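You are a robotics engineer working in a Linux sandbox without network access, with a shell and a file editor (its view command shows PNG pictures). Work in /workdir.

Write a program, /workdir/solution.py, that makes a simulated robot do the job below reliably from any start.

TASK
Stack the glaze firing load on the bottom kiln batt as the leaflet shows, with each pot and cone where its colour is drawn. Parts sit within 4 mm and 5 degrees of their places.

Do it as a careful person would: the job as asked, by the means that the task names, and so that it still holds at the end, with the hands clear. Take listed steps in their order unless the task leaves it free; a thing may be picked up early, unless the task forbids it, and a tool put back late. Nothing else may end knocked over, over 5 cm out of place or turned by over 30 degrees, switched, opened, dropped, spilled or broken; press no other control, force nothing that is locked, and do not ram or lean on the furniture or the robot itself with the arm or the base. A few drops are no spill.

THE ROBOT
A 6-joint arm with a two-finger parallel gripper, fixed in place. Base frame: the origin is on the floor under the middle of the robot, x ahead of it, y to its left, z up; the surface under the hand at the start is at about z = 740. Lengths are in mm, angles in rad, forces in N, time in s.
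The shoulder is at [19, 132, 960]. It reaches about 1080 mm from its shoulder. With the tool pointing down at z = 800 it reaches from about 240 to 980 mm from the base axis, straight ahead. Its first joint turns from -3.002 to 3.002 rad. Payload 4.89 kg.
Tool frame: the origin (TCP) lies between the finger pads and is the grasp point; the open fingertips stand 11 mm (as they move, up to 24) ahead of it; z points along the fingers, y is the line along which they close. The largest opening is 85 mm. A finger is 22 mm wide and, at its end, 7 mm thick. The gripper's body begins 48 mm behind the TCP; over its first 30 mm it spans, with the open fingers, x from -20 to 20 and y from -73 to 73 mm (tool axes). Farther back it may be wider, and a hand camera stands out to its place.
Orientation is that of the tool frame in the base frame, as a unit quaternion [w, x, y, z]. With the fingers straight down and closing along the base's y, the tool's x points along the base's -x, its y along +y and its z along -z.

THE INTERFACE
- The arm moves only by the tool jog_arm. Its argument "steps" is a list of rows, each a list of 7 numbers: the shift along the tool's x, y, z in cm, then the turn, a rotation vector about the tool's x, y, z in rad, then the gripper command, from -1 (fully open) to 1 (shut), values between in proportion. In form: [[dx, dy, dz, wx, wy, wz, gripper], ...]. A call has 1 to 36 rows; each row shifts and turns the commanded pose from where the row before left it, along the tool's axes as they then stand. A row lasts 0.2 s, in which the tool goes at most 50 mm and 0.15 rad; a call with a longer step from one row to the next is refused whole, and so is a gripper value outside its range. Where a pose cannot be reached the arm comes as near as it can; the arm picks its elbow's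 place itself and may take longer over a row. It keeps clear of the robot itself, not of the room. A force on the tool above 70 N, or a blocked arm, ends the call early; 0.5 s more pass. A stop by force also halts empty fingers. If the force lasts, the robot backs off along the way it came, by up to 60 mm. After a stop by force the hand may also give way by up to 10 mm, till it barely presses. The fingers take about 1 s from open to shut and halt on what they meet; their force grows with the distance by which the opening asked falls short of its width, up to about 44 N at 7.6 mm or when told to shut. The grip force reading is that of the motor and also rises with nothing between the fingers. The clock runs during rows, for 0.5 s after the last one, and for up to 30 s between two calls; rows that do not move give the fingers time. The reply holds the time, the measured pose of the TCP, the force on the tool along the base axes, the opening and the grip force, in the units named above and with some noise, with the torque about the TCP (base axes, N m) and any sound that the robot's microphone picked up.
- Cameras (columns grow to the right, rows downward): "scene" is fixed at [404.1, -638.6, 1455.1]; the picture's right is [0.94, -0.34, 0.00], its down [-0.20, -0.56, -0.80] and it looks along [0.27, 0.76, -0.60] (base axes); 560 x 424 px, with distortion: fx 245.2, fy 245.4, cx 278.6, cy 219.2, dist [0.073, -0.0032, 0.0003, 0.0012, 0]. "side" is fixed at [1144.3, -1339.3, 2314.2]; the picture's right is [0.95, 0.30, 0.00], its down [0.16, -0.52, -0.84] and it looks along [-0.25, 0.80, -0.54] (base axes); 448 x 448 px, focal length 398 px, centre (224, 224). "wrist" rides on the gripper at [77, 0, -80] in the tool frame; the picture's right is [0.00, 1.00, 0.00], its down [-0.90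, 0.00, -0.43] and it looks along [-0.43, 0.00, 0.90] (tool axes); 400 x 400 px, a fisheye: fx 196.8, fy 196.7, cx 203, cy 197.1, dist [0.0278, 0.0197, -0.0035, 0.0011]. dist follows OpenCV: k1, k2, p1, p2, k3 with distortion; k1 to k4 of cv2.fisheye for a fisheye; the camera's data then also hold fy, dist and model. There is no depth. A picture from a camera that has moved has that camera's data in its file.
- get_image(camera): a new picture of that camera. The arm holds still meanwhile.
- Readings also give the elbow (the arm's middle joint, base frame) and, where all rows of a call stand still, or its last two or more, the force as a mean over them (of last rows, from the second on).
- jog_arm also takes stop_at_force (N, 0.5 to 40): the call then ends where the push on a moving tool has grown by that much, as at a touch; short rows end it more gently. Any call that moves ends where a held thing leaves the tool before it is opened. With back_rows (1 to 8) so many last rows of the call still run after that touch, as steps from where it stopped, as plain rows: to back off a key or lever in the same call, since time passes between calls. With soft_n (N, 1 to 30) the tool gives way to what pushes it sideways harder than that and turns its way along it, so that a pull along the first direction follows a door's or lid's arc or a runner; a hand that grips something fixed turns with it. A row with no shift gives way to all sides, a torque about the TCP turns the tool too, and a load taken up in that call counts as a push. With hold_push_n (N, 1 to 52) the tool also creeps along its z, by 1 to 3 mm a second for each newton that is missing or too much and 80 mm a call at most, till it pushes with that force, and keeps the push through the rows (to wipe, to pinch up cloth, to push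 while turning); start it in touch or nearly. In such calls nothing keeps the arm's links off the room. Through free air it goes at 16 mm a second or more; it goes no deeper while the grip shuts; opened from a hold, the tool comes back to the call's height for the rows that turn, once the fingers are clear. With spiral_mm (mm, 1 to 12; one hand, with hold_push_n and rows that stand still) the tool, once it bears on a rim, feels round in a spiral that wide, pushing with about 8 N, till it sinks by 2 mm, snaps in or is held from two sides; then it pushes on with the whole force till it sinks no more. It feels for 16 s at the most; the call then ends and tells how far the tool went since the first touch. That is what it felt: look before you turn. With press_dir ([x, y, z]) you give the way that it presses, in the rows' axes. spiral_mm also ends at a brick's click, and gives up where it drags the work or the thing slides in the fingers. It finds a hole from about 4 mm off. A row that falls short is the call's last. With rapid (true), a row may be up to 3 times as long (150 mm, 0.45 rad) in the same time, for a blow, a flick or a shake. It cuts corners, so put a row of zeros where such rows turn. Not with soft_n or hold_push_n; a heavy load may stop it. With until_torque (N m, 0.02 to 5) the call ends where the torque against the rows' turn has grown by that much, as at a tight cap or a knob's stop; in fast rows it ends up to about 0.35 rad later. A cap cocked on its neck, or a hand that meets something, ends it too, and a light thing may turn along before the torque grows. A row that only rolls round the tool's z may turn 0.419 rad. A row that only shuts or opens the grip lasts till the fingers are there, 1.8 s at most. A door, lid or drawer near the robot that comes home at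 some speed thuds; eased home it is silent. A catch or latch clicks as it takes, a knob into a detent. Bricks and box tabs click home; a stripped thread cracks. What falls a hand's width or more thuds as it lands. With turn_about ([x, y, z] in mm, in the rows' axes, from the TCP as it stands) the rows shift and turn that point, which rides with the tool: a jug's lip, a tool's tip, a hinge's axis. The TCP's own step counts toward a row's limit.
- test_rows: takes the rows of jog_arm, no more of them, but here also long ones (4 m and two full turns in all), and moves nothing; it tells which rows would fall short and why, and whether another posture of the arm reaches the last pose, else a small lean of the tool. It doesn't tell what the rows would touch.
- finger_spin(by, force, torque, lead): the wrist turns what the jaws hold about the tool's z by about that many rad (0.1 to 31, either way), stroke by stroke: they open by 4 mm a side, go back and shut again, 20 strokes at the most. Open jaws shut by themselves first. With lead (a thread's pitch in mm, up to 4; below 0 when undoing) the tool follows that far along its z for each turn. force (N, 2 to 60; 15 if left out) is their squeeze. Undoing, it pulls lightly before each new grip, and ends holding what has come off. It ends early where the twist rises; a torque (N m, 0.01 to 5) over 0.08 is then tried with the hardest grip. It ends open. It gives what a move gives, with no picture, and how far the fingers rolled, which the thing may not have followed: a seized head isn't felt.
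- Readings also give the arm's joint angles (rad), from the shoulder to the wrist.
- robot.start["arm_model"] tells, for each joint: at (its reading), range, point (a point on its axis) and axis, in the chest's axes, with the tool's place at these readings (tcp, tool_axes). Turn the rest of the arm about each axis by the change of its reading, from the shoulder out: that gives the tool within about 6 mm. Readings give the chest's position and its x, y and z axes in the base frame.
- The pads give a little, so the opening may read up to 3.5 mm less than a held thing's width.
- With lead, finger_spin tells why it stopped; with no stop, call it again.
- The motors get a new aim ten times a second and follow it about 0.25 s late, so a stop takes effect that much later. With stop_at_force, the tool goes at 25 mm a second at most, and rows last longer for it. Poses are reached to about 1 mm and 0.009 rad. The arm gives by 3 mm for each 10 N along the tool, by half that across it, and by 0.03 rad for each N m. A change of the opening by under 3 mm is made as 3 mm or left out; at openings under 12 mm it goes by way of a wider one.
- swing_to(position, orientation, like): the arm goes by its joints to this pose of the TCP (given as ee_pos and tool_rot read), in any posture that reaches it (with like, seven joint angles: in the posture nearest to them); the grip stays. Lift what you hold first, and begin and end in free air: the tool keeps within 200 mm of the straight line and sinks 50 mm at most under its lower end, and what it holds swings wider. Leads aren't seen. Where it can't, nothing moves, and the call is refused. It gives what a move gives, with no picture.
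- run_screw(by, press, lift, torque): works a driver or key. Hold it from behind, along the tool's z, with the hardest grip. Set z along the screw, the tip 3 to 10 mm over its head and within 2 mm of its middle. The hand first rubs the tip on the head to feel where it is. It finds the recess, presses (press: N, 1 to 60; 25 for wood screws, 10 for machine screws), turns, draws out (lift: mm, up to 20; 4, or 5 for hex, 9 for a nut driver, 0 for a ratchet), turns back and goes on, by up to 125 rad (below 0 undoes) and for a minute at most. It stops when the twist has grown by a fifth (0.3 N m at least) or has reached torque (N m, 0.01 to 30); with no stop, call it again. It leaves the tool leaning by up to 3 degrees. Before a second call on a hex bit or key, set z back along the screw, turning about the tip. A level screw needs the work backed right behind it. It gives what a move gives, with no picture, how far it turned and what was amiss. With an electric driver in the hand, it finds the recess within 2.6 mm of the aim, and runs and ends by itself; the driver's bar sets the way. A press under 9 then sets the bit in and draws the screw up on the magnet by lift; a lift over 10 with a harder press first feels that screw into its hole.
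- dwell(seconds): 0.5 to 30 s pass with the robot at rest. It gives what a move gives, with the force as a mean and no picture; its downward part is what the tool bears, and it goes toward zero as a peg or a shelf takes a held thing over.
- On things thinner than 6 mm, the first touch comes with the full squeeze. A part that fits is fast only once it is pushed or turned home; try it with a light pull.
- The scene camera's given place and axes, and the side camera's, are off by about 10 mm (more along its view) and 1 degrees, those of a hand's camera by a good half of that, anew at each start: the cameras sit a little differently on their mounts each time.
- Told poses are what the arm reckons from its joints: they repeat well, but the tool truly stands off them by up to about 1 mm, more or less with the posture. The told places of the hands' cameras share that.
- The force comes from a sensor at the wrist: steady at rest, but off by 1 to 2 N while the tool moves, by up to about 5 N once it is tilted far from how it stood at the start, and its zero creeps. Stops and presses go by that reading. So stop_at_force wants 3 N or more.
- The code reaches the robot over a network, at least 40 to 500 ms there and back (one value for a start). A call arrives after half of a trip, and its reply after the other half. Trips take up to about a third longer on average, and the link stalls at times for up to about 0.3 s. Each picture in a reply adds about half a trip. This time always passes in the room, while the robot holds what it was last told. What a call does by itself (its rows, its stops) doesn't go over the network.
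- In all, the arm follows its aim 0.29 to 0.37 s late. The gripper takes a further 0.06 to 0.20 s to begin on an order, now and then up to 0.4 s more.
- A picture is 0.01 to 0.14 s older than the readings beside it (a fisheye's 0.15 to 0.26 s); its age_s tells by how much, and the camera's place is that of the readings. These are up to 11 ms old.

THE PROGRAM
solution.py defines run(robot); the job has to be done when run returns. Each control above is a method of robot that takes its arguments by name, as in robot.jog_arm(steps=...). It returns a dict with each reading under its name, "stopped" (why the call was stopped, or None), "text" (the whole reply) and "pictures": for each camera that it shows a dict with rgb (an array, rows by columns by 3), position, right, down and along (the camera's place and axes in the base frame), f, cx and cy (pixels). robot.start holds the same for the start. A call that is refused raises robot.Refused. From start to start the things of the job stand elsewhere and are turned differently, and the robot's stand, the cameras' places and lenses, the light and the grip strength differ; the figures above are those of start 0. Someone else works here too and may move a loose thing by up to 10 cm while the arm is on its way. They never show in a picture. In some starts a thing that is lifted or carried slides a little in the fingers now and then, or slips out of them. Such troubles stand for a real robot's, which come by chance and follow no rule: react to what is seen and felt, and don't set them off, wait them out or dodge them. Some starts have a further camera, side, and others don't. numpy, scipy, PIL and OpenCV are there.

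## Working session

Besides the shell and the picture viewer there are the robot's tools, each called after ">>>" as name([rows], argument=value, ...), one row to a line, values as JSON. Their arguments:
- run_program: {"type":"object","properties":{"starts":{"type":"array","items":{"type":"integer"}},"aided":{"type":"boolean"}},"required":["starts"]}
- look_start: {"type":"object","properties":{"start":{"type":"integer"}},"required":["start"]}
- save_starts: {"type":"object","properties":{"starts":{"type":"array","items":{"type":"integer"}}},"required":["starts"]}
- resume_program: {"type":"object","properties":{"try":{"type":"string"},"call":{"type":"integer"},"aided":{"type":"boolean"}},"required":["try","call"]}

Start 0 reads:
clock: 0.0
ee_pos: [387.7, 241.1, 1047.7]
tool_rot: [0.0, 0.0, 1.0, 0.0]
ft_force: [0.0, 0.0, 0.0]
torque: [0.0, 0.0, 0.0]
width: 85.1
finger_force: 0.2
joint angles: [0.298, -0.236, 0.0, 2.021, 1.785, 1.571, 0.298]
elbow: [-36.9, -21.8, 1373.1]
chest position: [-0.1, 0.1, 960.0]
chest axes: [[1.0, -0.0002, 0.0], [0.0002, 1.0, 0.0], [0.0, 0.0, 1.0]]
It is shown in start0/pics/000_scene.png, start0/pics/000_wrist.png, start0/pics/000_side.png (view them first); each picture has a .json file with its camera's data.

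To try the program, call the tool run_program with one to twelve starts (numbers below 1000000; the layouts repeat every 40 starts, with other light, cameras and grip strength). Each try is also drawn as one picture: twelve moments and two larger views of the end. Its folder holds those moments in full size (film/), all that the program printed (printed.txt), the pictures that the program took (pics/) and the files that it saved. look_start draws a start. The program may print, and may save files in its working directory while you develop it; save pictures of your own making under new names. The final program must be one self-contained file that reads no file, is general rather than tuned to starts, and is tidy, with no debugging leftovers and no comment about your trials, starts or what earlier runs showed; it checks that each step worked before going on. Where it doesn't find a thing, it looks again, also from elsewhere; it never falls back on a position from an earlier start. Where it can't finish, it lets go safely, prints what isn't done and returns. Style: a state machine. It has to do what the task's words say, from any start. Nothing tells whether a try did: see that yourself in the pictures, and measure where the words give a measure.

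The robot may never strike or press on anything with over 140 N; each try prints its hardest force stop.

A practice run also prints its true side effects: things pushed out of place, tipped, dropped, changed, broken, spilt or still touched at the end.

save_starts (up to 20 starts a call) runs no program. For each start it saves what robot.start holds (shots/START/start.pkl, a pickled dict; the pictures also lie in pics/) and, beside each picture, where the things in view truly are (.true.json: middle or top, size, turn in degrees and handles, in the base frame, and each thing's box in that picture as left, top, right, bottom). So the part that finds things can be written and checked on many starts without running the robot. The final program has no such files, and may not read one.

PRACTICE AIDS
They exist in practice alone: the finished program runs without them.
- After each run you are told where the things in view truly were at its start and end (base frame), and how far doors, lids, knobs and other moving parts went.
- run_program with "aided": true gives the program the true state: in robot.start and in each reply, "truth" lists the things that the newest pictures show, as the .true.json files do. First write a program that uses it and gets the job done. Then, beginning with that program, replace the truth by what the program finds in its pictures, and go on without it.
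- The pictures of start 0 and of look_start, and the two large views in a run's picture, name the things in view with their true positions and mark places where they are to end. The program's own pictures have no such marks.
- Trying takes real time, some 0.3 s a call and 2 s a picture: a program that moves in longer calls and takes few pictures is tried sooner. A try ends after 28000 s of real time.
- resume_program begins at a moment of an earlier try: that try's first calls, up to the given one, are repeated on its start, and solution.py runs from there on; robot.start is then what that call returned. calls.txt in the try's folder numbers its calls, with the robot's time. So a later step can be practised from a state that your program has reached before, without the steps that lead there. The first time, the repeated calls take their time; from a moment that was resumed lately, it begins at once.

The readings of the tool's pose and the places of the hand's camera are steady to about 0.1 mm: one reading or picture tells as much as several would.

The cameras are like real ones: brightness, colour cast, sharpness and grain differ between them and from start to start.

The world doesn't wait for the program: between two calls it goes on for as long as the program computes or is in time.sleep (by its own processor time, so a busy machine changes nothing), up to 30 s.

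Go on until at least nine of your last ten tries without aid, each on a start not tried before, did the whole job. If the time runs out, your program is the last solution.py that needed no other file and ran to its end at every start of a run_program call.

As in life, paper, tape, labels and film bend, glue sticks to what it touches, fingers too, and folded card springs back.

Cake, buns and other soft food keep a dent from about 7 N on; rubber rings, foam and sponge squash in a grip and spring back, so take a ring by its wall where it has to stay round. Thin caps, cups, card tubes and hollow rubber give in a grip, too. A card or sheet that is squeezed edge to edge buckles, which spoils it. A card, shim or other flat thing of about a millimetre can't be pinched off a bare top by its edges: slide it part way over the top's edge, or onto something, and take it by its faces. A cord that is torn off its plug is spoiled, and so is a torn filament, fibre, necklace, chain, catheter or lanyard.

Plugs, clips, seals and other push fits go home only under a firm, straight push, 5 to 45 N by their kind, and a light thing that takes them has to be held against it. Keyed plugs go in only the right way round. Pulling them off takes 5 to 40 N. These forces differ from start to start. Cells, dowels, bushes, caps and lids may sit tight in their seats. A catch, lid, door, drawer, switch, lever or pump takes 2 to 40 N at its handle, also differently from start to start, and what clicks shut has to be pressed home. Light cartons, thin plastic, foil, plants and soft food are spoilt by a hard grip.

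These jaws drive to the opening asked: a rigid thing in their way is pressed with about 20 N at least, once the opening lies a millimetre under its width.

```bash
cd /workdir; ls -laR . | head -50; cat start0/pics/*.json; nproc; python3 --version; pip list 2>/dev/null
```

```text
.:
total 16
drwxr-xr-x  4 agent agent 4096 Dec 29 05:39 .
drwxr-xr-x 22 root  root  4096 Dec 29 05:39 ..
drwxr-xr-x  2 agent agent 4096 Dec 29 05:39 pics
drwxr-xr-x  3 agent agent 4096 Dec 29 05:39 start0

./pics:
total 8
drwxr-xr-x 2 agent agent 4096 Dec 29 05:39 .
drwxr-xr-x 4 agent agent 4096 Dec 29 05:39 ..

./start0:
total 12
drwxr-xr-x 3 agent agent 4096 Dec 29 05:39 .
drwxr-xr-x 4 agent agent 4096 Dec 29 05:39 ..
drwxr-xr-x 2 agent agent 4096 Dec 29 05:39 pics

./start0/pics:
total 1008
drwxr-xr-x 2 agent agent   4096 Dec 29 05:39 .
drwxr-xr-x 3 agent agent   4096 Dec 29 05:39 ..
-rw-r--r-- 1 agent agent    274 Jan  1  1970 000_scene.json
-rw-r--r-- 1 agent agent 425116 Jan  1  1970 000_scene.png
-rw-r--r-- 1 agent agent    197 Jan  1  1970 000_side.json
-rw-r--r-- 1 agent agent 345847 Jan  1  1970 000_side.png
-rw-r--r-- 1 agent agent    269 Jan  1  1970 000_wrist.json
-rw-r--r-- 1 agent agent 235056 Jan  1  1970 000_wrist.png
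{"position": [404.1, -638.6, 1455.1], "right": [0.9399, -0.3414, 0.0], "down": [-0.2032, -0.5593, -0.8036], "along": [0.2744, 0.7554, -0.5951], "f": 245.2, "cx": 278.6, "cy": 219.2, "fy": 245.4, "dist": [0.073, -0.0032, 0.0003, 0.0012, 0], "model": "radial", "age_s": 0.019}{"position": [1144.3, -1339.3, 2314.2], "right": [0.9544, 0.2985, 0.0], "down": [0.1615, -0.5166, -0.8409], "along": [-0.251, 0.8025, -0.5412], "f": 397.7, "cx": 224.0, "cy": 224.0, "age_s": 0.049}{"position": [311.2, 240.6, 1126.9], "right": [-0.0003, 1.0, 0.0002], "down": [0.9015, 0.0003, 0.4328], "along": [0.4328, 0.0003, -0.9015], "f": 196.8, "cx": 203.0, "cy": 197.1, "fy": 196.7, "dist": [0.0278, 0.0197, -0.0035, 0.0011], "model": "fisheye", "age_s": 0.181}2
Python 3.13.15
```

View /workdir/start0/pics/000_scene.png

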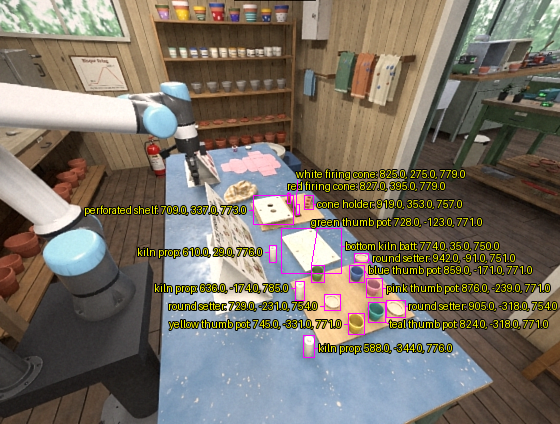

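View /workdir/start0/pics/000_wrist.png

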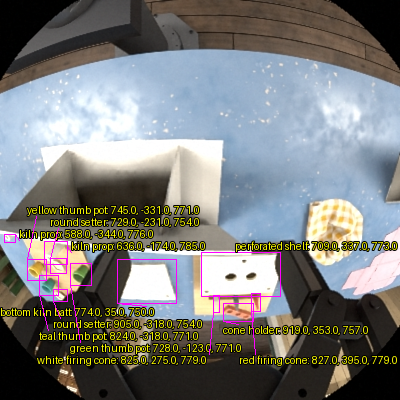

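View /workdir/start0/pics/000_side.png

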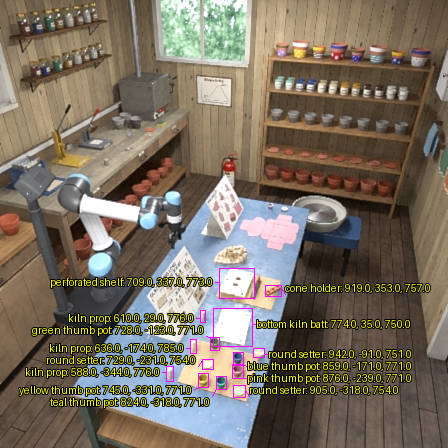

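>>> save_starts(starts=[0,1,2,3,4,5,6,7,8,9,10,11,12,13,14,15,16,17,18,19])

```text
shots/0: start.pkl, pics/000_scene.true.json, pics/000_wrist.true.json, pics/000_side.true.json
shots/1: start.pkl, pics/000_scene.true.json, pics/000_wrist.true.json
shots/2: start.pkl, pics/000_scene.true.json, pics/000_wrist.true.json, pics/000_side.true.json
shots/3: start.pkl, pics/000_scene.true.json, pics/000_wrist.true.json
shots/4: start.pkl, pics/000_scene.true.json, pics/000_wrist.true.json
shots/5: start.pkl, pics/000_scene.true.json, pics/000_wrist.true.json, pics/000_side.true.json
shots/6: start.pkl, pics/000_scene.true.json, pics/000_wrist.true.json, pics/000_side.true.json
shots/7: start.pkl, pics/000_scene.true.json, pics/000_wrist.true.json, pics/000_side.true.json
shots/8: start.pkl, pics/000_scene.true.json, pics/000_wrist.true.json, pics/000_side.true.json
shots/9: start.pkl, pics/000_scene.true.json, pics/000_wrist.true.json, pics/000_side.true.json
shots/10: start.pkl, pics/000_scene.true.json, pics/000_wrist.true.json, pics/000_side.true.json
shots/11: start.pkl, pics/000_scene.true.json, pics/000_wrist.true.json, pics/000_side.true.json
shots/12: start.pkl, pics/000_scene.true.json, pics/000_wrist.true.json, pics/000_side.true.json
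shots/13: start.pkl, pics/000_scene.true.json, pics/000_wrist.true.json
shots/14: start.pkl, pics/000_scene.true.json, pics/000_wrist.true.json, pics/000_side.true.json
shots/15: start.pkl, pics/000_scene.true.json, pics/000_wrist.true.json, pics/000_side.true.json
shots/16: start.pkl, pics/000_scene.true.json, pics/000_wrist.true.json
shots/17: start.pkl, pics/000_scene.true.json, pics/000_wrist.true.json, pics/000_side.true.json
shots/18: start.pkl, pics/000_scene.true.json, pics/000_wrist.true.json
shots/19: start.pkl, pics/000_scene.true.json, pics/000_wrist.true.json
```

>>> look_start(start=1)

```text
clock: 0.0
ee_pos: [510.2, -252.5, 1082.3]
tool_rot: [0.0, 0.0, 1.0, 0.0]
ft_force: [0.0, 0.0, 0.0]
torque: [0.0, 0.0, 0.0]
width: 85.1
finger_force: 0.1
joint angles: [-0.773, 0.026, 0.0, 1.7, 1.726, 1.571, -0.773]
elbow: [73.0, -3.0, 1385.0]
chest position: [-0.3, -0.1, 960.1]
chest axes: [[1.0, -0.0002, 0.0], [0.0002, 1.0, 0.0], [0.0, 0.0, 1.0]]
pictures: runs/002_start1/pics/000_scene.png, runs/002_start1/pics/000_wrist.png
```

```bash
cd /workdir; ls shots/0 shots/0/pics; python3 -c "
import json,pickle
for n in ['scene','wrist','side']:
    print(n); 
    d=json.load(open(f'shots/0/pics/000_{n}.true.json'))
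    if isinstance(d,list):
        for t in d: print(t)
    else: print(d)
s=pickle.load(open('shots/0/start.pkl','rb'))
for k,v in s.items():
    if k!='pictures': print(k, v)
for k,v in s['pictures'].items(): print(k,{a:(b if a!='rgb' else b.shape) for a,b in v.items()})
"
```

```text
shots/0:
pics
start.pkl

shots/0/pics:
000_scene.json
000_scene.png
000_scene.true.json
000_side.json
000_side.png
000_side.true.json
000_wrist.json
000_wrist.png
000_wrist.true.json
scene
{'time_s': 0.0, 'things': [{'name': 'bottom kiln batt', 'centre': [774.0, 35.0, 750.0], 'size': [220.0, 160.0, 21.0], 'yaw': 95.0, 'tilt': 0, 'foot_top_z': [740.0, 761.0], 'box': [281, 228, 341, 273]}, {'name': 'kiln prop', 'centre': [588.0, -344.0, 776.0], 'size': [26.0, 26.0, 73.0], 'yaw': 131.0, 'tilt': 0, 'foot_top_z': [740.0, 813.0], 'box': [303, 335, 314, 357]}, {'name': 'round setter', 'centre': [905.0, -318.0, 754.0], 'size': [51.0, 51.0, 11.0], 'yaw': 90.0, 'tilt': 0, 'foot_top_z': [749.0, 760.0], 'box': [386, 300, 405, 317]}, {'name': 'kiln prop', 'centre': [636.0, -174.0, 785.0], 'size': [26.0, 26.0, 73.0], 'yaw': 84.0, 'tilt': 0, 'foot_top_z': [749.0, 822.0], 'box': [295, 281, 304, 300]}, {'name': 'round setter', 'centre': [729.0, -231.0, 754.0], 'size': [51.0, 51.0, 11.0], 'yaw': 17.0, 'tilt': 0, 'foot_top_z': [749.0, 760.0], 'box': [324, 294, 340, 310]}, {'name': 'kiln prop', 'centre': [610.0, 29.0, 776.0], 'size': [26.0, 26.0, 73.0], 'yaw': -146.0, 'tilt': 0, 'foot_top_z': [740.0, 813.0], 'box': [269, 245, 276, 262]}, {'name': 'round setter', 'centre': [942.0, -91.0, 751.0], 'size': [51.0, 51.0, 11.0], 'yaw': 81.0, 'tilt': 14, 'foot_top_z': [739.0, 764.0], 'box': [354, 253, 368, 262]}, {'name': 'blue thumb pot', 'centre': [859.0, -171.0, 771.0], 'size': [46.0, 45.0, 44.0], 'yaw': -7.0, 'tilt':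 0, 'foot_top_z': [749.0, 793.0], 'box': [349, 265, 364, 282]}, {'name': 'yellow thumb pot', 'centre': [745.0, -331.0, 771.0], 'size': [46.0, 45.0, 44.0], 'yaw': -10.0, 'tilt': 0, 'foot_top_z': [749.0, 793.0], 'box': [348, 313, 364, 334]}, {'name': 'teal thumb pot', 'centre': [824.0, -318.0, 771.0], 'size': [46.0, 45.0, 44.0], 'yaw': 90.0, 'tilt': 0, 'foot_top_z': [749.0, 793.0], 'box': [368, 302, 385, 322]}, {'name': 'pink thumb pot', 'centre': [876.0, -239.0, 771.0], 'size': [46.0, 45.0, 44.0], 'yaw': -81.0, 'tilt': 0, 'foot_top_z': [749.0, 793.0], 'box': [366, 278, 382, 297]}, {'name': 'green thumb pot', 'centre': [728.0, -123.0, 771.0], 'size': [46.0, 45.0, 44.0], 'yaw': -92.0, 'tilt': 0, 'foot_top_z': [749.0, 793.0], 'box': [311, 265, 324, 282]}, {'name': 'perforated shelf', 'centre': [709.0, 337.0, 773.0], 'size': [210.0, 150.0, 8.0], 'yaw': 89.0, 'tilt': 0, 'foot_top_z': [769.0, 777.0], 'box': [253, 195, 293, 224]}, {'name': 'cone holder', 'centre': [919.0, 353.0, 757.0], 'size': [104.0, 28.0, 16.0], 'yaw': 55.0, 'tilt': 0, 'foot_top_z': [749.0, 765.0], 'box': [304, 195, 313, 209]}, {'name': 'red firing cone', 'centre': [827.0, 395.0, 779.0], 'size': [16.0, 13.0, 60.0], 'yaw': 89.0, 'tilt': 0, 'foot_top_z': [749.0, 809.0], 'box': [287, 193, 290, 203]}, {'name': 'white firing cone', 'centre': [825.0, 275.0, 779.0], 'size': [16.0, 13.0, 60.0], 'yaw': 89.0, 'tilt': 0, 'foot_top_z': [749.0, 809.0], 'box': [296, 204, 299, 214]}]}
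wrist
{'time_s': 0.0, 'things': [{'name': 'bottom kiln batt', 'centre': [774.0, 35.0, 750.0], 'size': [220.0, 160.0, 21.0], 'yaw': 95.0, 'tilt': 0, 'foot_top_z': [740.0, 761.0], 'box': [117, 259, 176, 303]}, {'name': 'kiln prop', 'centre': [588.0, -344.0, 776.0], 'size': [26.0, 26.0, 73.0], 'yaw': 131.0, 'tilt': 0, 'foot_top_z': [740.0, 813.0], 'box': [4, 234, 15, 242]}, {'name': 'round setter', 'centre': [905.0, -318.0, 754.0], 'size': [51.0, 51.0, 11.0], 'yaw': 90.0, 'tilt': 0, 'foot_top_z': [749.0, 760.0], 'box': [53, 289, 67, 301]}, {'name': 'kiln prop', 'centre': [636.0, -174.0, 785.0], 'size': [26.0, 26.0, 73.0], 'yaw': 84.0, 'tilt': 0, 'foot_top_z': [749.0, 822.0], 'box': [44, 241, 67, 264]}, {'name': 'round setter', 'centre': [729.0, -231.0, 754.0], 'size': [51.0, 51.0, 11.0], 'yaw': 17.0, 'tilt': 0, 'foot_top_z': [749.0, 760.0], 'box': [50, 258, 66, 273]}, {'name': 'kiln prop', 'centre': [610.0, 29.0, 776.0], 'size': [26.0, 26.0, 73.0], 'yaw': -146.0, 'tilt': 0, 'foot_top_z': [740.0, 813.0]}, {'name': 'round setter', 'centre': [942.0, -91.0, 751.0], 'size': [51.0, 51.0, 11.0], 'yaw': 81.0, 'tilt': 14, 'foot_top_z': [739.0, 764.0]}, {'name': 'blue thumb pot', 'centre': [859.0, -171.0, 771.0], 'size': [46.0, 45.0, 44.0], 'yaw': -7.0, 'tilt': 0, 'foot_top_z': [749.0, 793.0]}, {'name': 'yellow thumb pot', 'centre': [745.0, -331.0, 771.0], 'size': [46.0, 45.0, 44.0], 'yaw': -10.0, 'tilt': 0, 'foot_top_z': [749.0, 793.0], 'box': [27, 259, 46, 280]}, {'name': 'teal thumb pot', 'centre': [824.0, -318.0, 771.0], 'size': [46.0, 45.0, 44.0], 'yaw': 90.0, 'tilt': 0, 'foot_top_z': [749.0, 793.0], 'box': [39, 275, 58, 295]}, {'name': 'pink thumb pot', 'centre': [876.0, -239.0, 771.0], 'size': [46.0, 45.0, 44.0], 'yaw': -81.0, 'tilt': 0, 'foot_top_z': [749.0, 793.0]}, {'name':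 'green thumb pot', 'centre': [728.0, -123.0, 771.0], 'size': [46.0, 45.0, 44.0], 'yaw': -92.0, 'tilt': 0, 'foot_top_z': [749.0, 793.0], 'box': [70, 263, 91, 285]}, {'name': 'perforated shelf', 'centre': [709.0, 337.0, 773.0], 'size': [210.0, 150.0, 8.0], 'yaw': 89.0, 'tilt': 0, 'foot_top_z': [769.0, 777.0], 'box': [201, 252, 280, 296]}, {'name': 'cone holder', 'centre': [919.0, 353.0, 757.0], 'size': [104.0, 28.0, 16.0], 'yaw': 55.0, 'tilt': 0, 'foot_top_z': [749.0, 765.0], 'box': [223, 303, 253, 321]}, {'name': 'red firing cone', 'centre': [827.0, 395.0, 779.0], 'size': [16.0, 13.0, 60.0], 'yaw': 89.0, 'tilt': 0, 'foot_top_z': [749.0, 809.0], 'box': [251, 293, 260, 311]}, {'name': 'white firing cone', 'centre': [825.0, 275.0, 779.0], 'size': [16.0, 13.0, 60.0], 'yaw': 89.0, 'tilt': 0, 'foot_top_z': [749.0, 809.0], 'box': [213, 295, 219, 312]}]}
side
{'time_s': 0.0, 'things': [{'name': 'bottom kiln batt', 'centre': [774.0, 35.0, 750.0], 'size': [220.0, 160.0, 21.0], 'yaw': 95.0, 'tilt': 0, 'foot_top_z': [740.0, 761.0], 'box': [213, 308, 252, 346]}, {'name': 'kiln prop', 'centre': [588.0, -344.0, 776.0], 'size': [26.0, 26.0, 73.0], 'yaw': 131.0, 'tilt': 0, 'foot_top_z': [740.0, 813.0], 'box': [166, 366, 173, 381]}, {'name': 'round setter', 'centre': [905.0, -318.0, 754.0], 'size': [51.0, 51.0, 11.0], 'yaw': 90.0, 'tilt': 0, 'foot_top_z': [749.0, 760.0], 'box': [233, 385, 245, 397]}, {'name': 'kiln prop', 'centre': [636.0, -174.0, 785.0], 'size': [26.0, 26.0, 73.0], 'yaw': 84.0, 'tilt': 0, 'foot_top_z': [749.0, 822.0], 'box': [190, 339, 196, 353]}, {'name': 'round setter', 'centre': [729.0, -231.0, 754.0], 'size': [51.0, 51.0, 11.0], 'yaw': 17.0, 'tilt': 0, 'foot_top_z': [749.0, 760.0], 'box': [202, 359, 213, 369]}, {'name': 'kiln prop', 'centre': [610.0, 29.0, 776.0], 'size':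 [26.0, 26.0, 73.0], 'yaw': -146.0, 'tilt': 0, 'foot_top_z': [740.0, 813.0], 'box': [200, 310, 205, 322]}, {'name': 'round setter', 'centre': [942.0, -91.0, 751.0], 'size': [51.0, 51.0, 11.0], 'yaw': 81.0, 'tilt': 14, 'foot_top_z': [739.0, 764.0], 'box': [253, 348, 264, 357]}, {'name': 'blue thumb pot', 'centre': [859.0, -171.0, 771.0], 'size': [46.0, 45.0, 44.0], 'yaw': -7.0, 'tilt': 0, 'foot_top_z': [749.0, 793.0], 'box': [233, 352, 243, 365]}, {'name': 'yellow thumb pot', 'centre': [745.0, -331.0, 771.0], 'size': [46.0, 45.0, 44.0], 'yaw': -10.0, 'tilt': 0, 'foot_top_z': [749.0, 793.0], 'box': [198, 373, 208, 387]}, {'name': 'teal thumb pot', 'centre': [824.0, -318.0, 771.0], 'size': [46.0, 45.0, 44.0], 'yaw': 90.0, 'tilt': 0, 'foot_top_z': [749.0, 793.0], 'box': [216, 376, 226, 389]}, {'name': 'pink thumb pot', 'centre': [876.0, -239.0, 771.0], 'size': [46.0, 45.0, 44.0], 'yaw': -81.0, 'tilt': 0, 'foot_top_z': [749.0, 793.0], 'box': [232, 364, 243, 378]}, {'name': 'green thumb pot', 'centre': [728.0, -123.0, 771.0], 'size': [46.0, 45.0, 44.0], 'yaw': -92.0, 'tilt': 0, 'foot_top_z': [749.0, 793.0], 'box': [210, 337, 219, 350]}, {'name': 'perforated shelf', 'centre': [709.0, 337.0, 773.0], 'size': [210.0, 150.0, 8.0], 'yaw': 89.0, 'tilt': 0, 'foot_top_z': [769.0, 777.0], 'box': [219, 268, 254, 298]}, {'name': 'cone holder', 'centre': [919.0, 353.0, 757.0], 'size': [104.0, 28.0, 16.0], 'yaw': 55.0, 'tilt': 0, 'foot_top_z': [749.0, 765.0], 'box': [265, 285, 281, 296]}, {'name': 'red firing cone', 'centre': [827.0, 395.0, 779.0], 'size': [16.0, 13.0, 60.0], 'yaw': 89.0, 'tilt': 0, 'foot_top_z': [749.0, 809.0]}, {'name': 'white firing cone', 'centre': [825.0, 275.0, 779.0], 'size': [16.0, 13.0, 60.0], 'yaw': 89.0, 'tilt': 0, 'foot_top_z': [749.0, 809.0]}]}
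stopped None
text clock: 0.0
ee_pos: [387.7, 241.1, 1047.7]
tool_rot: [0.0, 0.0, 1.0, 0.0]
ft_force: [0.0, 0.0, 0.0]
torque: [0.0, 0.0, 0.0]
width: 85.1
finger_force: 0.2
joint angles: [0.298, -0.236, 0.0, 2.021, 1.785, 1.571, 0.298]
elbow: [-36.9, -21.8, 1373.1]
chest position: [-0.1, 0.1, 960.0]
chest axes: [[1.0, -0.0002, 0.0], [0.0002, 1.0, 0.0], [0.0, 0.0, 1.0]]
clock 0.0
ee_pos [387.7, 241.1, 1047.7]
tool_rot [0.0, 0.0, 1.0, 0.0]
ft_force [0.0, 0.0, 0.0]
torque [0.0, 0.0, 0.0]
width 85.1
finger_force 0.2
joint angles [0.298, -0.236, 0.0, 2.021, 1.785, 1.571, 0.298]
elbow [-36.9, -21.8, 1373.1]
chest position [-0.1, 0.1, 960.0]
chest axes [[1.0, -0.0002, 0.0], [0.0002, 1.0, 0.0], [0.0, 0.0, 1.0]]
arm_model {'at': [0.2988, -0.23492, 0.0, 2.02057, 1.78582, 1.57115, 0.29915], 'range': [[-2.96706, 2.96706], [-1.65806, 1.95477], [0.0, 0.0], [0.03491, 2.86234], [-1.15192, 4.76475], [-2.96706, 2.96706], [-3.05433, 3.05433]], 'point': [[60.0, 0.0, 0.0], [19.4, 131.9, 0.0], [19.4, 131.9, 0.0], [-36.6, -22.4, 413.3], [329.4, 90.3, 329.7], [292.1, 211.7, 329.7], [387.7, 241.1, 229.8]], 'axis': [[0.0, 0.0, 1.0], [-0.2943, 0.9557, 0.0], [0.0, 0.0, 0.0], [-0.2943, 0.9557, 0.0], [0.2943, -0.9557, 0.0], [-0.9557, -0.2943, -0.0001], [0.0002, -0.0002, -1.0]], 'slides': [False, False, False, False, False, False, False], 'tcp': [387.7, 241.1, 87.7], 'tool_axes': [[-1.0, 0.0005, -0.0002], [0.0005, 1.0, -0.0002], [0.0002, -0.0002, -1.0]]}
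scene {'position': array([ 404.1, -638.6, 1455.1]), 'right': array([ 0.9399, -0.3414,  0.    ]), 'down': array([-0.2032, -0.5593, -0.8036]), 'along': array([ 0.2744,  0.7554, -0.5951]), 'f': 245.2, 'cx': 278.6, 'cy': 219.2, 'fy': 245.4, 'dist': array([ 0.073 , -0.0032,  0.0003,  0.0012,  0.    ]), 'model': 'radial', 'age_s': 0.019, 'rgb': (424, 560, 3)}
wrist {'position': array([ 311.2,  240.6, 1126.9]), 'right': array([-3.e-04,  1.e+00,  2.e-04]), 'down': array([9.015e-01, 3.000e-04, 4.328e-01]), 'along': array([ 4.328e-01,  3.000e-04, -9.015e-01]), 'f': 196.8, 'cx': 203.0, 'cy': 197.1, 'fy': 196.7, 'dist': array([ 0.0278,  0.0197, -0.0035,  0.0011]), 'model': 'fisheye', 'age_s': 0.181, 'rgb': (400, 400, 3)}
side {'position': array([ 1144.3, -1339.3,  2314.2]), 'right': array([0.9544, 0.2985, 0.    ]), 'down': array([ 0.1615, -0.5166, -0.8409]), 'along': array([-0.251 ,  0.8025, -0.5412]), 'f': 397.7, 'cx': 224.0, 'cy': 224.0, 'age_s': 0.049, 'rgb': (448, 448, 3)}
```

View /workdir/runs/002_start1/pics/000_scene.png

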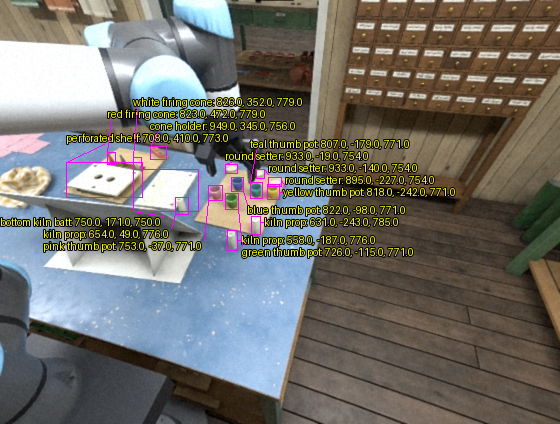

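View /workdir/runs/002_start1/pics/000_wrist.png

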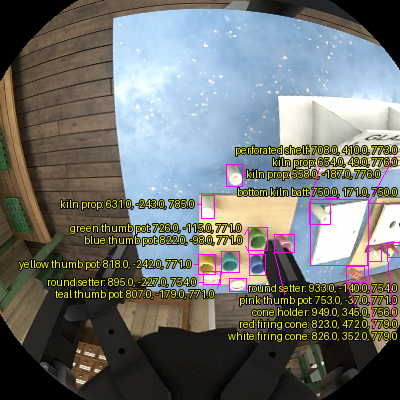

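```bash
cd /workdir; mkdir -p v; cat > lay.py <<'E'
import json,pickle,glob,sys,os
import numpy as np
def truth(s):
    th={}
    for f in sorted(glob.glob(f'shots/{s}/pics/*.true.json')):
        for t in json.load(open(f))['things']:
            th[(t['name'],tuple(t['centre']))]=t
    return list(th.values())
if __name__=='__main__':
  for s in map(int,sys.argv[1:]):
    st=pickle.load(open(f'shots/{s}/start.pkl','rb'))
    print('START',s,st['ee_pos'],'scene',st['pictures']['scene']['position'],st['pictures']['scene']['rgb'].shape, st['pictures']['wrist']['rgb'].shape, st['pictures']['wrist']['f'],st['pictures']['wrist'].get('model'), st['chest position'])
    for t in sorted(truth(s),key=lambda t:t['name']):
        print('   ',t['name'],[int(c) for c in t['centre']],[int(c) for c in t['size']],int(t['yaw']),t['tilt'],[int(c) for c in t['foot_top_z']])
E
python3 lay.py 1 2 3 4 5
python3 - <<'E'
import pickle,cv2,numpy as np
ims=[]
for s in range(20):
    st=pickle.load(open(f'/workdir/shots/{s}/start.pkl','rb'))
    im=st['pictures']['scene']['rgb'][:,:,::-1].copy()
    im=cv2.resize(im,(560,424))
    cv2.putText(im,str(s),(5,25),0,1,(0,255,255),2)
    ims.append(im)
for k in range(2):
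    cv2.imwrite(f'/workdir/v/scenes{k}.png',np.vstack([np.hstack(ims[k*9+i*3:k*9+i*3+3]) for i in range(3)]))
E
```

```text
START 1 [510.2, -252.5, 1082.3] scene [  60.  -497.  1453.1] (424, 560, 3) (400, 400, 3) 196.8 fisheye [-0.3, -0.1, 960.1]
    blue thumb pot [822, -98, 771] [46, 45, 44] 170 0 [749, 793]
    bottom kiln batt [750, 171, 750] [220, 160, 21] 7 0 [740, 761]
    cone holder [949, 345, 756] [104, 28, 16] -123 12 [740, 772]
    green thumb pot [726, -115, 771] [46, 45, 44] 169 0 [749, 793]
    kiln prop [631, -243, 785] [26, 26, 73] 107 0 [749, 822]
    kiln prop [558, -187, 776] [26, 26, 73] -112 0 [740, 813]
    kiln prop [654, 49, 776] [26, 26, 73] 100 0 [740, 813]
    perforated shelf [708, 410, 773] [210, 150, 8] 91 0 [769, 777]
    pink thumb pot [753, -37, 771] [46, 45, 44] 96 0 [749, 793]
    red firing cone [823, 472, 779] [16, 13, 60] 91 0 [749, 809]
    round setter [895, -227, 754] [51, 51, 11] 89 0 [749, 760]
    round setter [933, -140, 754] [51, 51, 11] -145 0 [749, 760]
    round setter [933, -19, 754] [51, 51, 11] -86 0 [749, 760]
    teal thumb pot [807, -179, 771] [46, 45, 44] 1 0 [749, 793]
    white firing cone [826, 352, 779] [16, 13, 60] 91 0 [749, 809]
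    yellow thumb pot [818, -242, 771] [46, 45, 44] -12 0 [749, 793]
START 2 [372.2, -219.0, 1040.5] scene [ 407.3 -490.6 1454.8] (424, 560, 3) (400, 400, 3) 196.8 fisheye [-0.0, -0.0, 959.8]
    blue thumb pot [825, 8, 771] [46, 45, 44] 90 0 [749, 793]
    bottom kiln batt [769, 199, 750] [220, 160, 21] -76 0 [740, 761]
    cone holder [928, 429, 757] [104, 28, 16] -33 0 [749, 765]
    green thumb pot [750, 25, 771] [46, 45, 44] -102 0 [749, 793]
    kiln prop [687, -169, 785] [26, 26, 73] -41 0 [749, 822]
    kiln prop [485, -150, 776] [26, 26, 73] 38 0 [740, 813]
    kiln prop [662, 8, 785] [26, 26, 73] 90 0 [749, 822]
    perforated shelf [705, 518, 773] [210, 150, 8] 93 0 [769, 777]
    pink thumb pot [892, 26, 771] [46, 45, 44] -65 0 [749, 793]
    red firing cone [818, 584, 779] [16, 13, 60] 93 0 [749, 809]
    round setter [905, -168, 754] [51, 51, 11] 90 0 [749, 760]
    round setter [952, -82, 754] [51, 51, 11] 52 21 [736, 772]
    round setter [725, -83, 754] [51, 51, 11] -69 0 [749, 760]
    teal thumb pot [828, -199, 771] [46, 45, 44] 178 0 [749, 793]
    white firing cone [825, 465, 779] [16, 13, 60] 93 0 [749, 809]
    yellow thumb pot [820, -72, 771] [46, 45, 44] 50 0 [749, 793]
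START 3 [607.8, -93.2, 1075.7] scene [ 223.1  491.8 1451.7] (424, 560, 3) (400, 400, 3) 196.8 fisheye [0.1, 0.1, 960.0]
    blue thumb pot [818, -67, 771] [46, 45, 44] 71 0 [749, 793]
    bottom kiln batt [765, 110, 750] [220, 160, 21] 93 0 [740, 761]
    cone holder [919, 410, 757] [104, 28, 16] -70 0 [749, 765]
    green thumb pot [724, -116, 771] [46, 45, 44] 133 0 [749, 793]
    kiln prop [651, -277, 785] [26, 26, 73] -123 0 [749, 822]
    kiln prop [715, -200, 785] [26, 26, 73] 100 0 [749, 822]
    kiln prop [675, -38, 776] [26, 26, 73] -87 0 [740, 813]
    perforated shelf [705, 415, 773] [210, 150, 8] 90 0 [769, 777]
    pink thumb pot [824, -180, 771] [46, 45, 44] 90 0 [749, 793]
    red firing cone [822, 475, 779] [16, 13, 60] 90 0 [749, 809]
    round setter [942, -298, 754] [51, 51, 11] 4 0 [749, 760]
    round setter [896, -160, 754] [51, 51, 11] 147 0 [749, 760]
    round setter [899, -52, 754] [51, 51, 11] 78 21 [738, 770]
    teal thumb pot [843, -290, 771] [46, 45, 44] -33 0 [749, 793]
    white firing cone [822, 355, 779] [16, 13, 60] 90 0 [749, 809]
    yellow thumb pot [737, -277, 771] [46, 45, 44] 41 0 [749, 793]
START 4 [559.6, -317.0, 1031.2] scene [ 409.2  642.6 1454.6] (424, 560, 3) (400, 400, 3) 196.8 fisheye [-0.2, 0.2, 960.1]
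    blue thumb pot [728, -208, 771] [46, 45, 44] 95 0 [749, 793]
    bottom kiln batt [800, 50, 750] [220, 160, 21] 90 0 [740, 761]
    cone holder [927, 263, 757] [104, 28, 16] -111 0 [749, 765]
    green thumb pot [741, -84, 764] [46, 45, 44] -177 61 [734, 795]
    kiln prop [537, -341, 776] [26, 26, 73] 109 0 [740, 813]
    kiln prop [643, -213, 785] [26, 26, 73] -179 0 [749, 822]
    kiln prop [628, 72, 776] [26, 26, 73] 109 0 [740, 813]
    perforated shelf [727, 330, 773] [210, 150, 8] 82 0 [769, 777]
    pink thumb pot [832, -219, 771] [46, 45, 44] -30 0 [749, 793]
    red firing cone [851, 375, 779] [16, 13, 60] 82 0 [749, 809]
    round setter [827, -331, 754] [51, 51, 11] 117 0 [749, 760]
    round setter [910, -278, 754] [51, 51, 11] -150 0 [749, 760]
    round setter [840, -118, 754] [51, 51, 11] -168 0 [749, 760]
    teal thumb pot [926, -167, 771] [46, 45, 44] 144 0 [749, 793]
    white firing cone [835, 256, 779] [16, 13, 60] 82 0 [749, 809]
    yellow thumb pot [728, -306, 771] [46, 45, 44] 66 0 [749, 793]
START 5 [470.2, 405.2, 1031.5] scene [ 402.5 -488.5 1294.6] (424, 560, 3) (400, 400, 3) 196.8 fisheye [0.1, 0.0, 960.1]
    blue thumb pot [824, -92, 771] [46, 45, 44] 90 0 [749, 793]
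    bottom kiln batt [860, 144, 750] [220, 160, 21] 171 0 [740, 761]
    cone holder [943, 454, 757] [104, 28, 16] -163 0 [749, 765]
    green thumb pot [730, -81, 771] [46, 45, 44] -76 0 [749, 793]
    kiln prop [634, -293, 785] [26, 26, 73] -172 0 [749, 822]
    kiln prop [578, -130, 753] [26, 26, 73] -94 90 [735, 771]
    kiln prop [615, 8, 776] [26, 26, 73] -165 0 [740, 813]
    perforated shelf [715, 409, 773] [210, 150, 8] 83 0 [769, 777]
    pink thumb pot [824, -180, 771] [46, 45, 44] 90 0 [749, 793]
    red firing cone [839, 455, 779] [16, 13, 60] 83 0 [749, 809]
    round setter [924, -43, 751] [51, 51, 11] -64 14 [738, 765]
    round setter [729, -180, 754] [51, 51, 11] -56 0 [749, 760]
    round setter [899, -148, 754] [51, 51, 11] -20 0 [749, 760]
    teal thumb pot [824, -268, 771] [46, 45, 44] 90 0 [749, 793]
    white firing cone [824, 336, 779] [16, 13, 60] 83 0 [749, 809]
    yellow thumb pot [743, -268, 771] [46, 45, 44] 90 0 [749, 793]
```

View /workdir/v/scenes0.png

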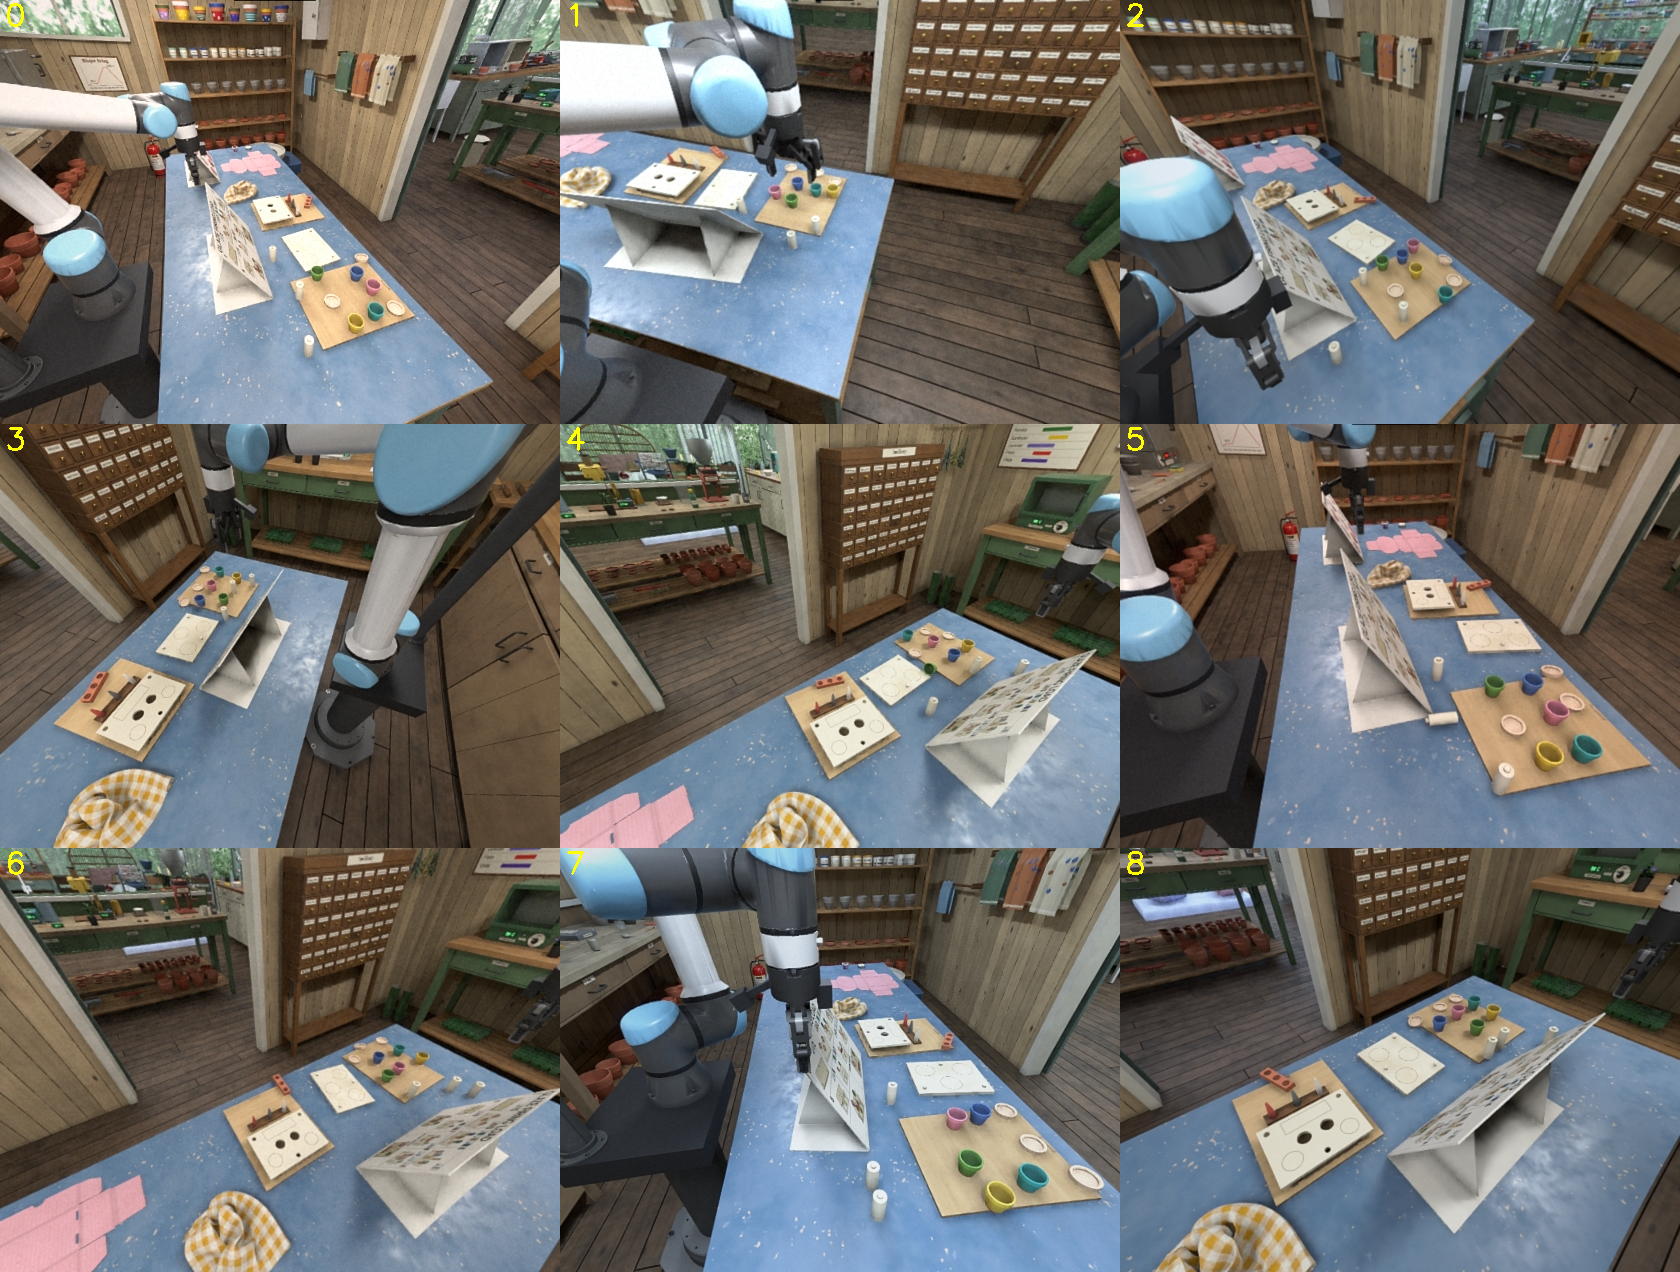

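>>> save_starts(starts=[20,21,22,23,24,25,26,27,28,29,30,31,32,33,34,35,36,37,38,39])

```text
shots/20: start.pkl, pics/000_scene.true.json, pics/000_wrist.true.json, pics/000_side.true.json
shots/21: start.pkl, pics/000_scene.true.json, pics/000_wrist.true.json
shots/22: start.pkl, pics/000_scene.true.json, pics/000_wrist.true.json, pics/000_side.true.json
shots/23: start.pkl, pics/000_scene.true.json, pics/000_wrist.true.json, pics/000_side.true.json
shots/24: start.pkl, pics/000_scene.true.json, pics/000_wrist.true.json, pics/000_side.true.json
shots/25: start.pkl, pics/000_scene.true.json, pics/000_wrist.true.json
shots/26: start.pkl, pics/000_scene.true.json, pics/000_wrist.true.json, pics/000_side.true.json
shots/27: start.pkl, pics/000_scene.true.json, pics/000_wrist.true.json, pics/000_side.true.json
shots/28: start.pkl, pics/000_scene.true.json, pics/000_wrist.true.json, pics/000_side.true.json
shots/29: start.pkl, pics/000_scene.true.json, pics/000_wrist.true.json, pics/000_side.true.json
shots/30: start.pkl, pics/000_scene.true.json, pics/000_wrist.true.json, pics/000_side.true.json
shots/31: start.pkl, pics/000_scene.true.json, pics/000_wrist.true.json
shots/32: start.pkl, pics/000_scene.true.json, pics/000_wrist.true.json, pics/000_side.true.json
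shots/33: start.pkl, pics/000_scene.true.json, pics/000_wrist.true.json
shots/34: start.pkl, pics/000_scene.true.json, pics/000_wrist.true.json, pics/000_side.true.json
shots/35: start.pkl, pics/000_scene.true.json, pics/000_wrist.true.json, pics/000_side.true.json
shots/36: start.pkl, pics/000_scene.true.json, pics/000_wrist.true.json, pics/000_side.true.json
shots/37: start.pkl, pics/000_scene.true.json, pics/000_wrist.true.json, pics/000_side.true.json
shots/38: start.pkl, pics/000_scene.true.json, pics/000_wrist.true.json, pics/000_side.true.json
shots/39: start.pkl, pics/000_scene.true.json, pics/000_wrist.true.json, pics/000_side.true.json
```

```bash
cd /workdir; python3 - <<'E'
from lay import *
import collections
rng=collections.defaultdict(list)
for s in range(40):
    T=truth(s)
    st=pickle.load(open(f'shots/{s}/start.pkl','rb'))
    b=[t for t in T if 'batt' in t['name']]
    sh=[t for t in T if 'shelf' in t['name']]
    print(s,len(T),'ee',[int(x) for x in st['ee_pos']],'batt',[(t['centre'][:2],t['yaw']) for t in b],'shelf',[(t['centre'][:2],t['yaw']) for t in sh],[(t['name'],t['centre'],t['tilt']) for t in T if t['tilt']>1])
    for t in T: rng[t['name']].append(t['centre'])
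for k,v in rng.items(): print(k,len(v),np.min(v,0),np.max(v,0))
E
```

```text
0 16 ee [387, 241, 1047] batt [([774.0, 35.0], 95.0)] shelf [([709.0, 337.0], 89.0)] [('round setter', [942.0, -91.0, 751.0], 14)]
1 16 ee [510, -252, 1082] batt [([750.0, 171.0], 7.0)] shelf [([708.0, 410.0], 91.0)] [('cone holder', [949.0, 345.0, 756.0], 12)]
2 16 ee [372, -219, 1040] batt [([769.0, 199.0], -76.0)] shelf [([705.0, 518.0], 93.0)] [('round setter', [952.0, -82.0, 754.0], 21)]
3 16 ee [607, -93, 1075] batt [([765.0, 110.0], 93.0)] shelf [([705.0, 415.0], 90.0)] [('round setter', [899.0, -52.0, 754.0], 21)]
4 16 ee [559, -317, 1031] batt [([800.0, 50.0], 90.0)] shelf [([727.0, 330.0], 82.0)] [('green thumb pot', [741.0, -84.0, 764.0], 61)]
5 16 ee [470, 405, 1031] batt [([860.0, 144.0], 171.0)] shelf [([715.0, 409.0], 83.0)] [('round setter', [924.0, -43.0, 751.0], 14), ('kiln prop', [578.0, -130.0, 753.0], 90)]
6 16 ee [514, -176, 1078] batt [([817.0, 83.0], 168.0)] shelf [([726.0, 405.0], 89.0)] [('round setter', [953.0, -173.0, 754.0], 21)]
7 16 ee [396, -229, 1033] batt [([837.0, -2.0], -6.0)] shelf [([704.0, 274.0], 92.0)] []
8 16 ee [503, -284, 982] batt [([841.0, 116.0], 3.0)] shelf [([769.0, 429.0], 87.0)] [('round setter', [952.0, -52.0, 754.0], 20)]
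9 16 ee [573, -141, 1010] batt [([850.0, 179.0], 175.0)] shelf [([710.0, 434.0], 95.0)] [('kiln prop', [603.0, -101.0, 753.0], 90), ('round setter', [945.0, 2.0, 754.0], 21)]
10 16 ee [407, -180, 1073] batt [([815.0, 173.0], 126.0)] shelf [([727.0, 478.0], 87.0)] []
11 16 ee [601, -72, 996] batt [([859.0, 102.0], -96.0)] shelf [([702.0, 373.0], 91.0)] []
12 16 ee [500, -212, 981] batt [([819.0, 115.0], 148.0)] shelf [([717.0, 399.0], 90.0)] []
13 16 ee [354, -252, 1050] batt [([644.0, 58.0], -91.0)] shelf [([715.0, -214.0], -88.0)] [('kiln prop', [852.0, 462.0, 753.0], 90), ('cone holder', [498.0, -95.0, 757.0], 9)]
14 16 ee [529, -326, 1056] batt [([734.0, 61.0], 75.0)] shelf [([720.0, 340.0], 92.0)] []
15 16 ee [402, 251, 1011] batt [([910.0, 40.0], 98.0)] shelf [([777.0, 309.0], 94.0)] [('round setter', [1003.0, -226.0, 754.0], 20)]
16 16 ee [424, -199, 1068] batt [([842.0, 52.0], -97.0)] shelf [([707.0, 359.0], 86.0)] []
17 16 ee [592, 9, 1046] batt [([768.0, 143.0], -118.0)] shelf [([739.0, 431.0], 87.0)] []
18 16 ee [232, 458, 993] batt [([529.0, 624.0], -135.0)] shelf [([316.0, 749.0], 137.0)] []
19 16 ee [532, 174, 1023] batt [([780.0, 96.0], 93.0)] shelf [([715.0, 414.0], 91.0)] [('kiln prop', [579.0, -228.0, 753.0], 90), ('round setter', [944.0, -50.0, 753.0], 18)]
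20 16 ee [501, -376, 1080] batt [([871.0, -31.0], 13.0)] shelf [([776.0, 270.0], 80.0)] []
21 16 ee [489, 272, 993] batt [([806.0, 135.0], 180.0)] shelf [([724.0, 421.0], 100.0)] [('round setter', [809.0, -2.0, 752.0], 16)]
22 16 ee [560, 252, 1033] batt [([857.0, 7.0], -95.0)] shelf [([738.0, 299.0], 89.0)] [('kiln prop', [590.0, -427.0, 753.0], 90)]
23 16 ee [483, -187, 1028] batt [([855.0, 128.0], 162.0)] shelf [([757.0, 396.0], 85.0)] []
24 16 ee [548, -293, 1007] batt [([757.0, -18.0], -164.0)] shelf [([723.0, 289.0], 87.0)] [('round setter', [953.0, -280.0, 754.0], 20)]
25 16 ee [377, 473, 1036] batt [([751.0, 164.0], 99.0)] shelf [([714.0, 467.0], 86.0)] []
26 16 ee [349, 335, 1037] batt [([870.0, 76.0], 160.0)] shelf [([770.0, 333.0], 92.0)] []
27 16 ee [570, 119, 999] batt [([780.0, -10.0], 88.0)] shelf [([712.0, 294.0], 87.0)] [('kiln prop', [582.0, -391.0, 753.0], 90), ('round setter', [930.0, -137.0, 751.0], 13)]
28 16 ee [465, -397, 1020] batt [([881.0, 60.0], 90.0)] shelf [([733.0, 328.0], 91.0)] []
29 16 ee [379, 319, 1063] batt [([845.0, 174.0], -7.0)] shelf [([717.0, 435.0], 89.0)] [('kiln prop', [573.0, -67.0, 753.0], 90), ('round setter', [953.0, -150.0, 754.0], 21)]
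30 16 ee [591, -47, 981] batt [([837.0, 72.0], -84.0)] shelf [([715.0, 330.0], 90.0)] []
31 16 ee [559, 268, 1032] batt [([775.0, 27.0], 13.0)] shelf [([718.0, 301.0], 87.0)] [('round setter', [931.0, -150.0, 753.0], 19)]
32 16 ee [600, -197, 993] batt [([783.0, 159.0], 158.0)] shelf [([715.0, 435.0], 90.0)] [('cone holder', [927.0, 302.0, 754.0], 32)]
33 16 ee [560, -118, 1030] batt [([752.0, 52.0], 140.0)] shelf [([715.0, 330.0], 90.0)] [('round setter', [952.0, -304.0, 754.0], 22), ('kiln prop', [591.0, -262.0, 753.0], 90)]
34 16 ee [514, 309, 981] batt [([848.0, 156.0], -68.0)] shelf [([711.0, 436.0], 96.0)] [('round setter', [952.0, -126.0, 754.0], 22)]
35 16 ee [503, 349, 988] batt [([857.0, 118.0], 129.0)] shelf [([748.0, 397.0], 90.0)] [('round setter', [953.0, -192.0, 754.0], 21)]
36 16 ee [558, -135, 982] batt [([776.0, 98.0], -90.0)] shelf [([783.0, 377.0], 92.0)] []
37 16 ee [493, -43, 1014] batt [([901.0, 101.0], -1.0)] shelf [([756.0, 341.0], 87.0)] []
38 16 ee [436, 253, 993] batt [([815.0, 24.0], -166.0)] shelf [([785.0, 302.0], 94.0)] []
39 16 ee [426, 393, 1087] batt [([800.0, 104.0], 173.0)] shelf [([731.0, 380.0], 83.0)] []
bottom kiln batt 40 [529. -31. 750.] [910. 624. 750.]
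kiln prop 120 [ 471. -427.  753.] [880. 462. 785.]
round setter 120 [ 509. -385.  751.] [1003.  614.  754.]
blue thumb pot 40 [ 627. -282.  771.] [980. 518. 771.]
yellow thumb pot 40 [ 706. -397.  771.] [960. 319. 771.]
teal thumb pot 40 [ 611. -389.  771.] [926. 421. 771.]
pink thumb pot 40 [ 714. -349.  771.] [940. 373. 771.]
green thumb pot 40 [ 627. -322.  764.] [824. 474. 771.]
perforated shelf 40 [ 316. -214.  773.] [785. 749. 773.]
cone holder 40 [440. -95. 754.] [1001.  948.  757.]
red firing cone 40 [ 352. -279.  779.] [903. 875. 779.]
white firing cone 40 [ 440. -159.  779.] [907. 793. 779.]
```

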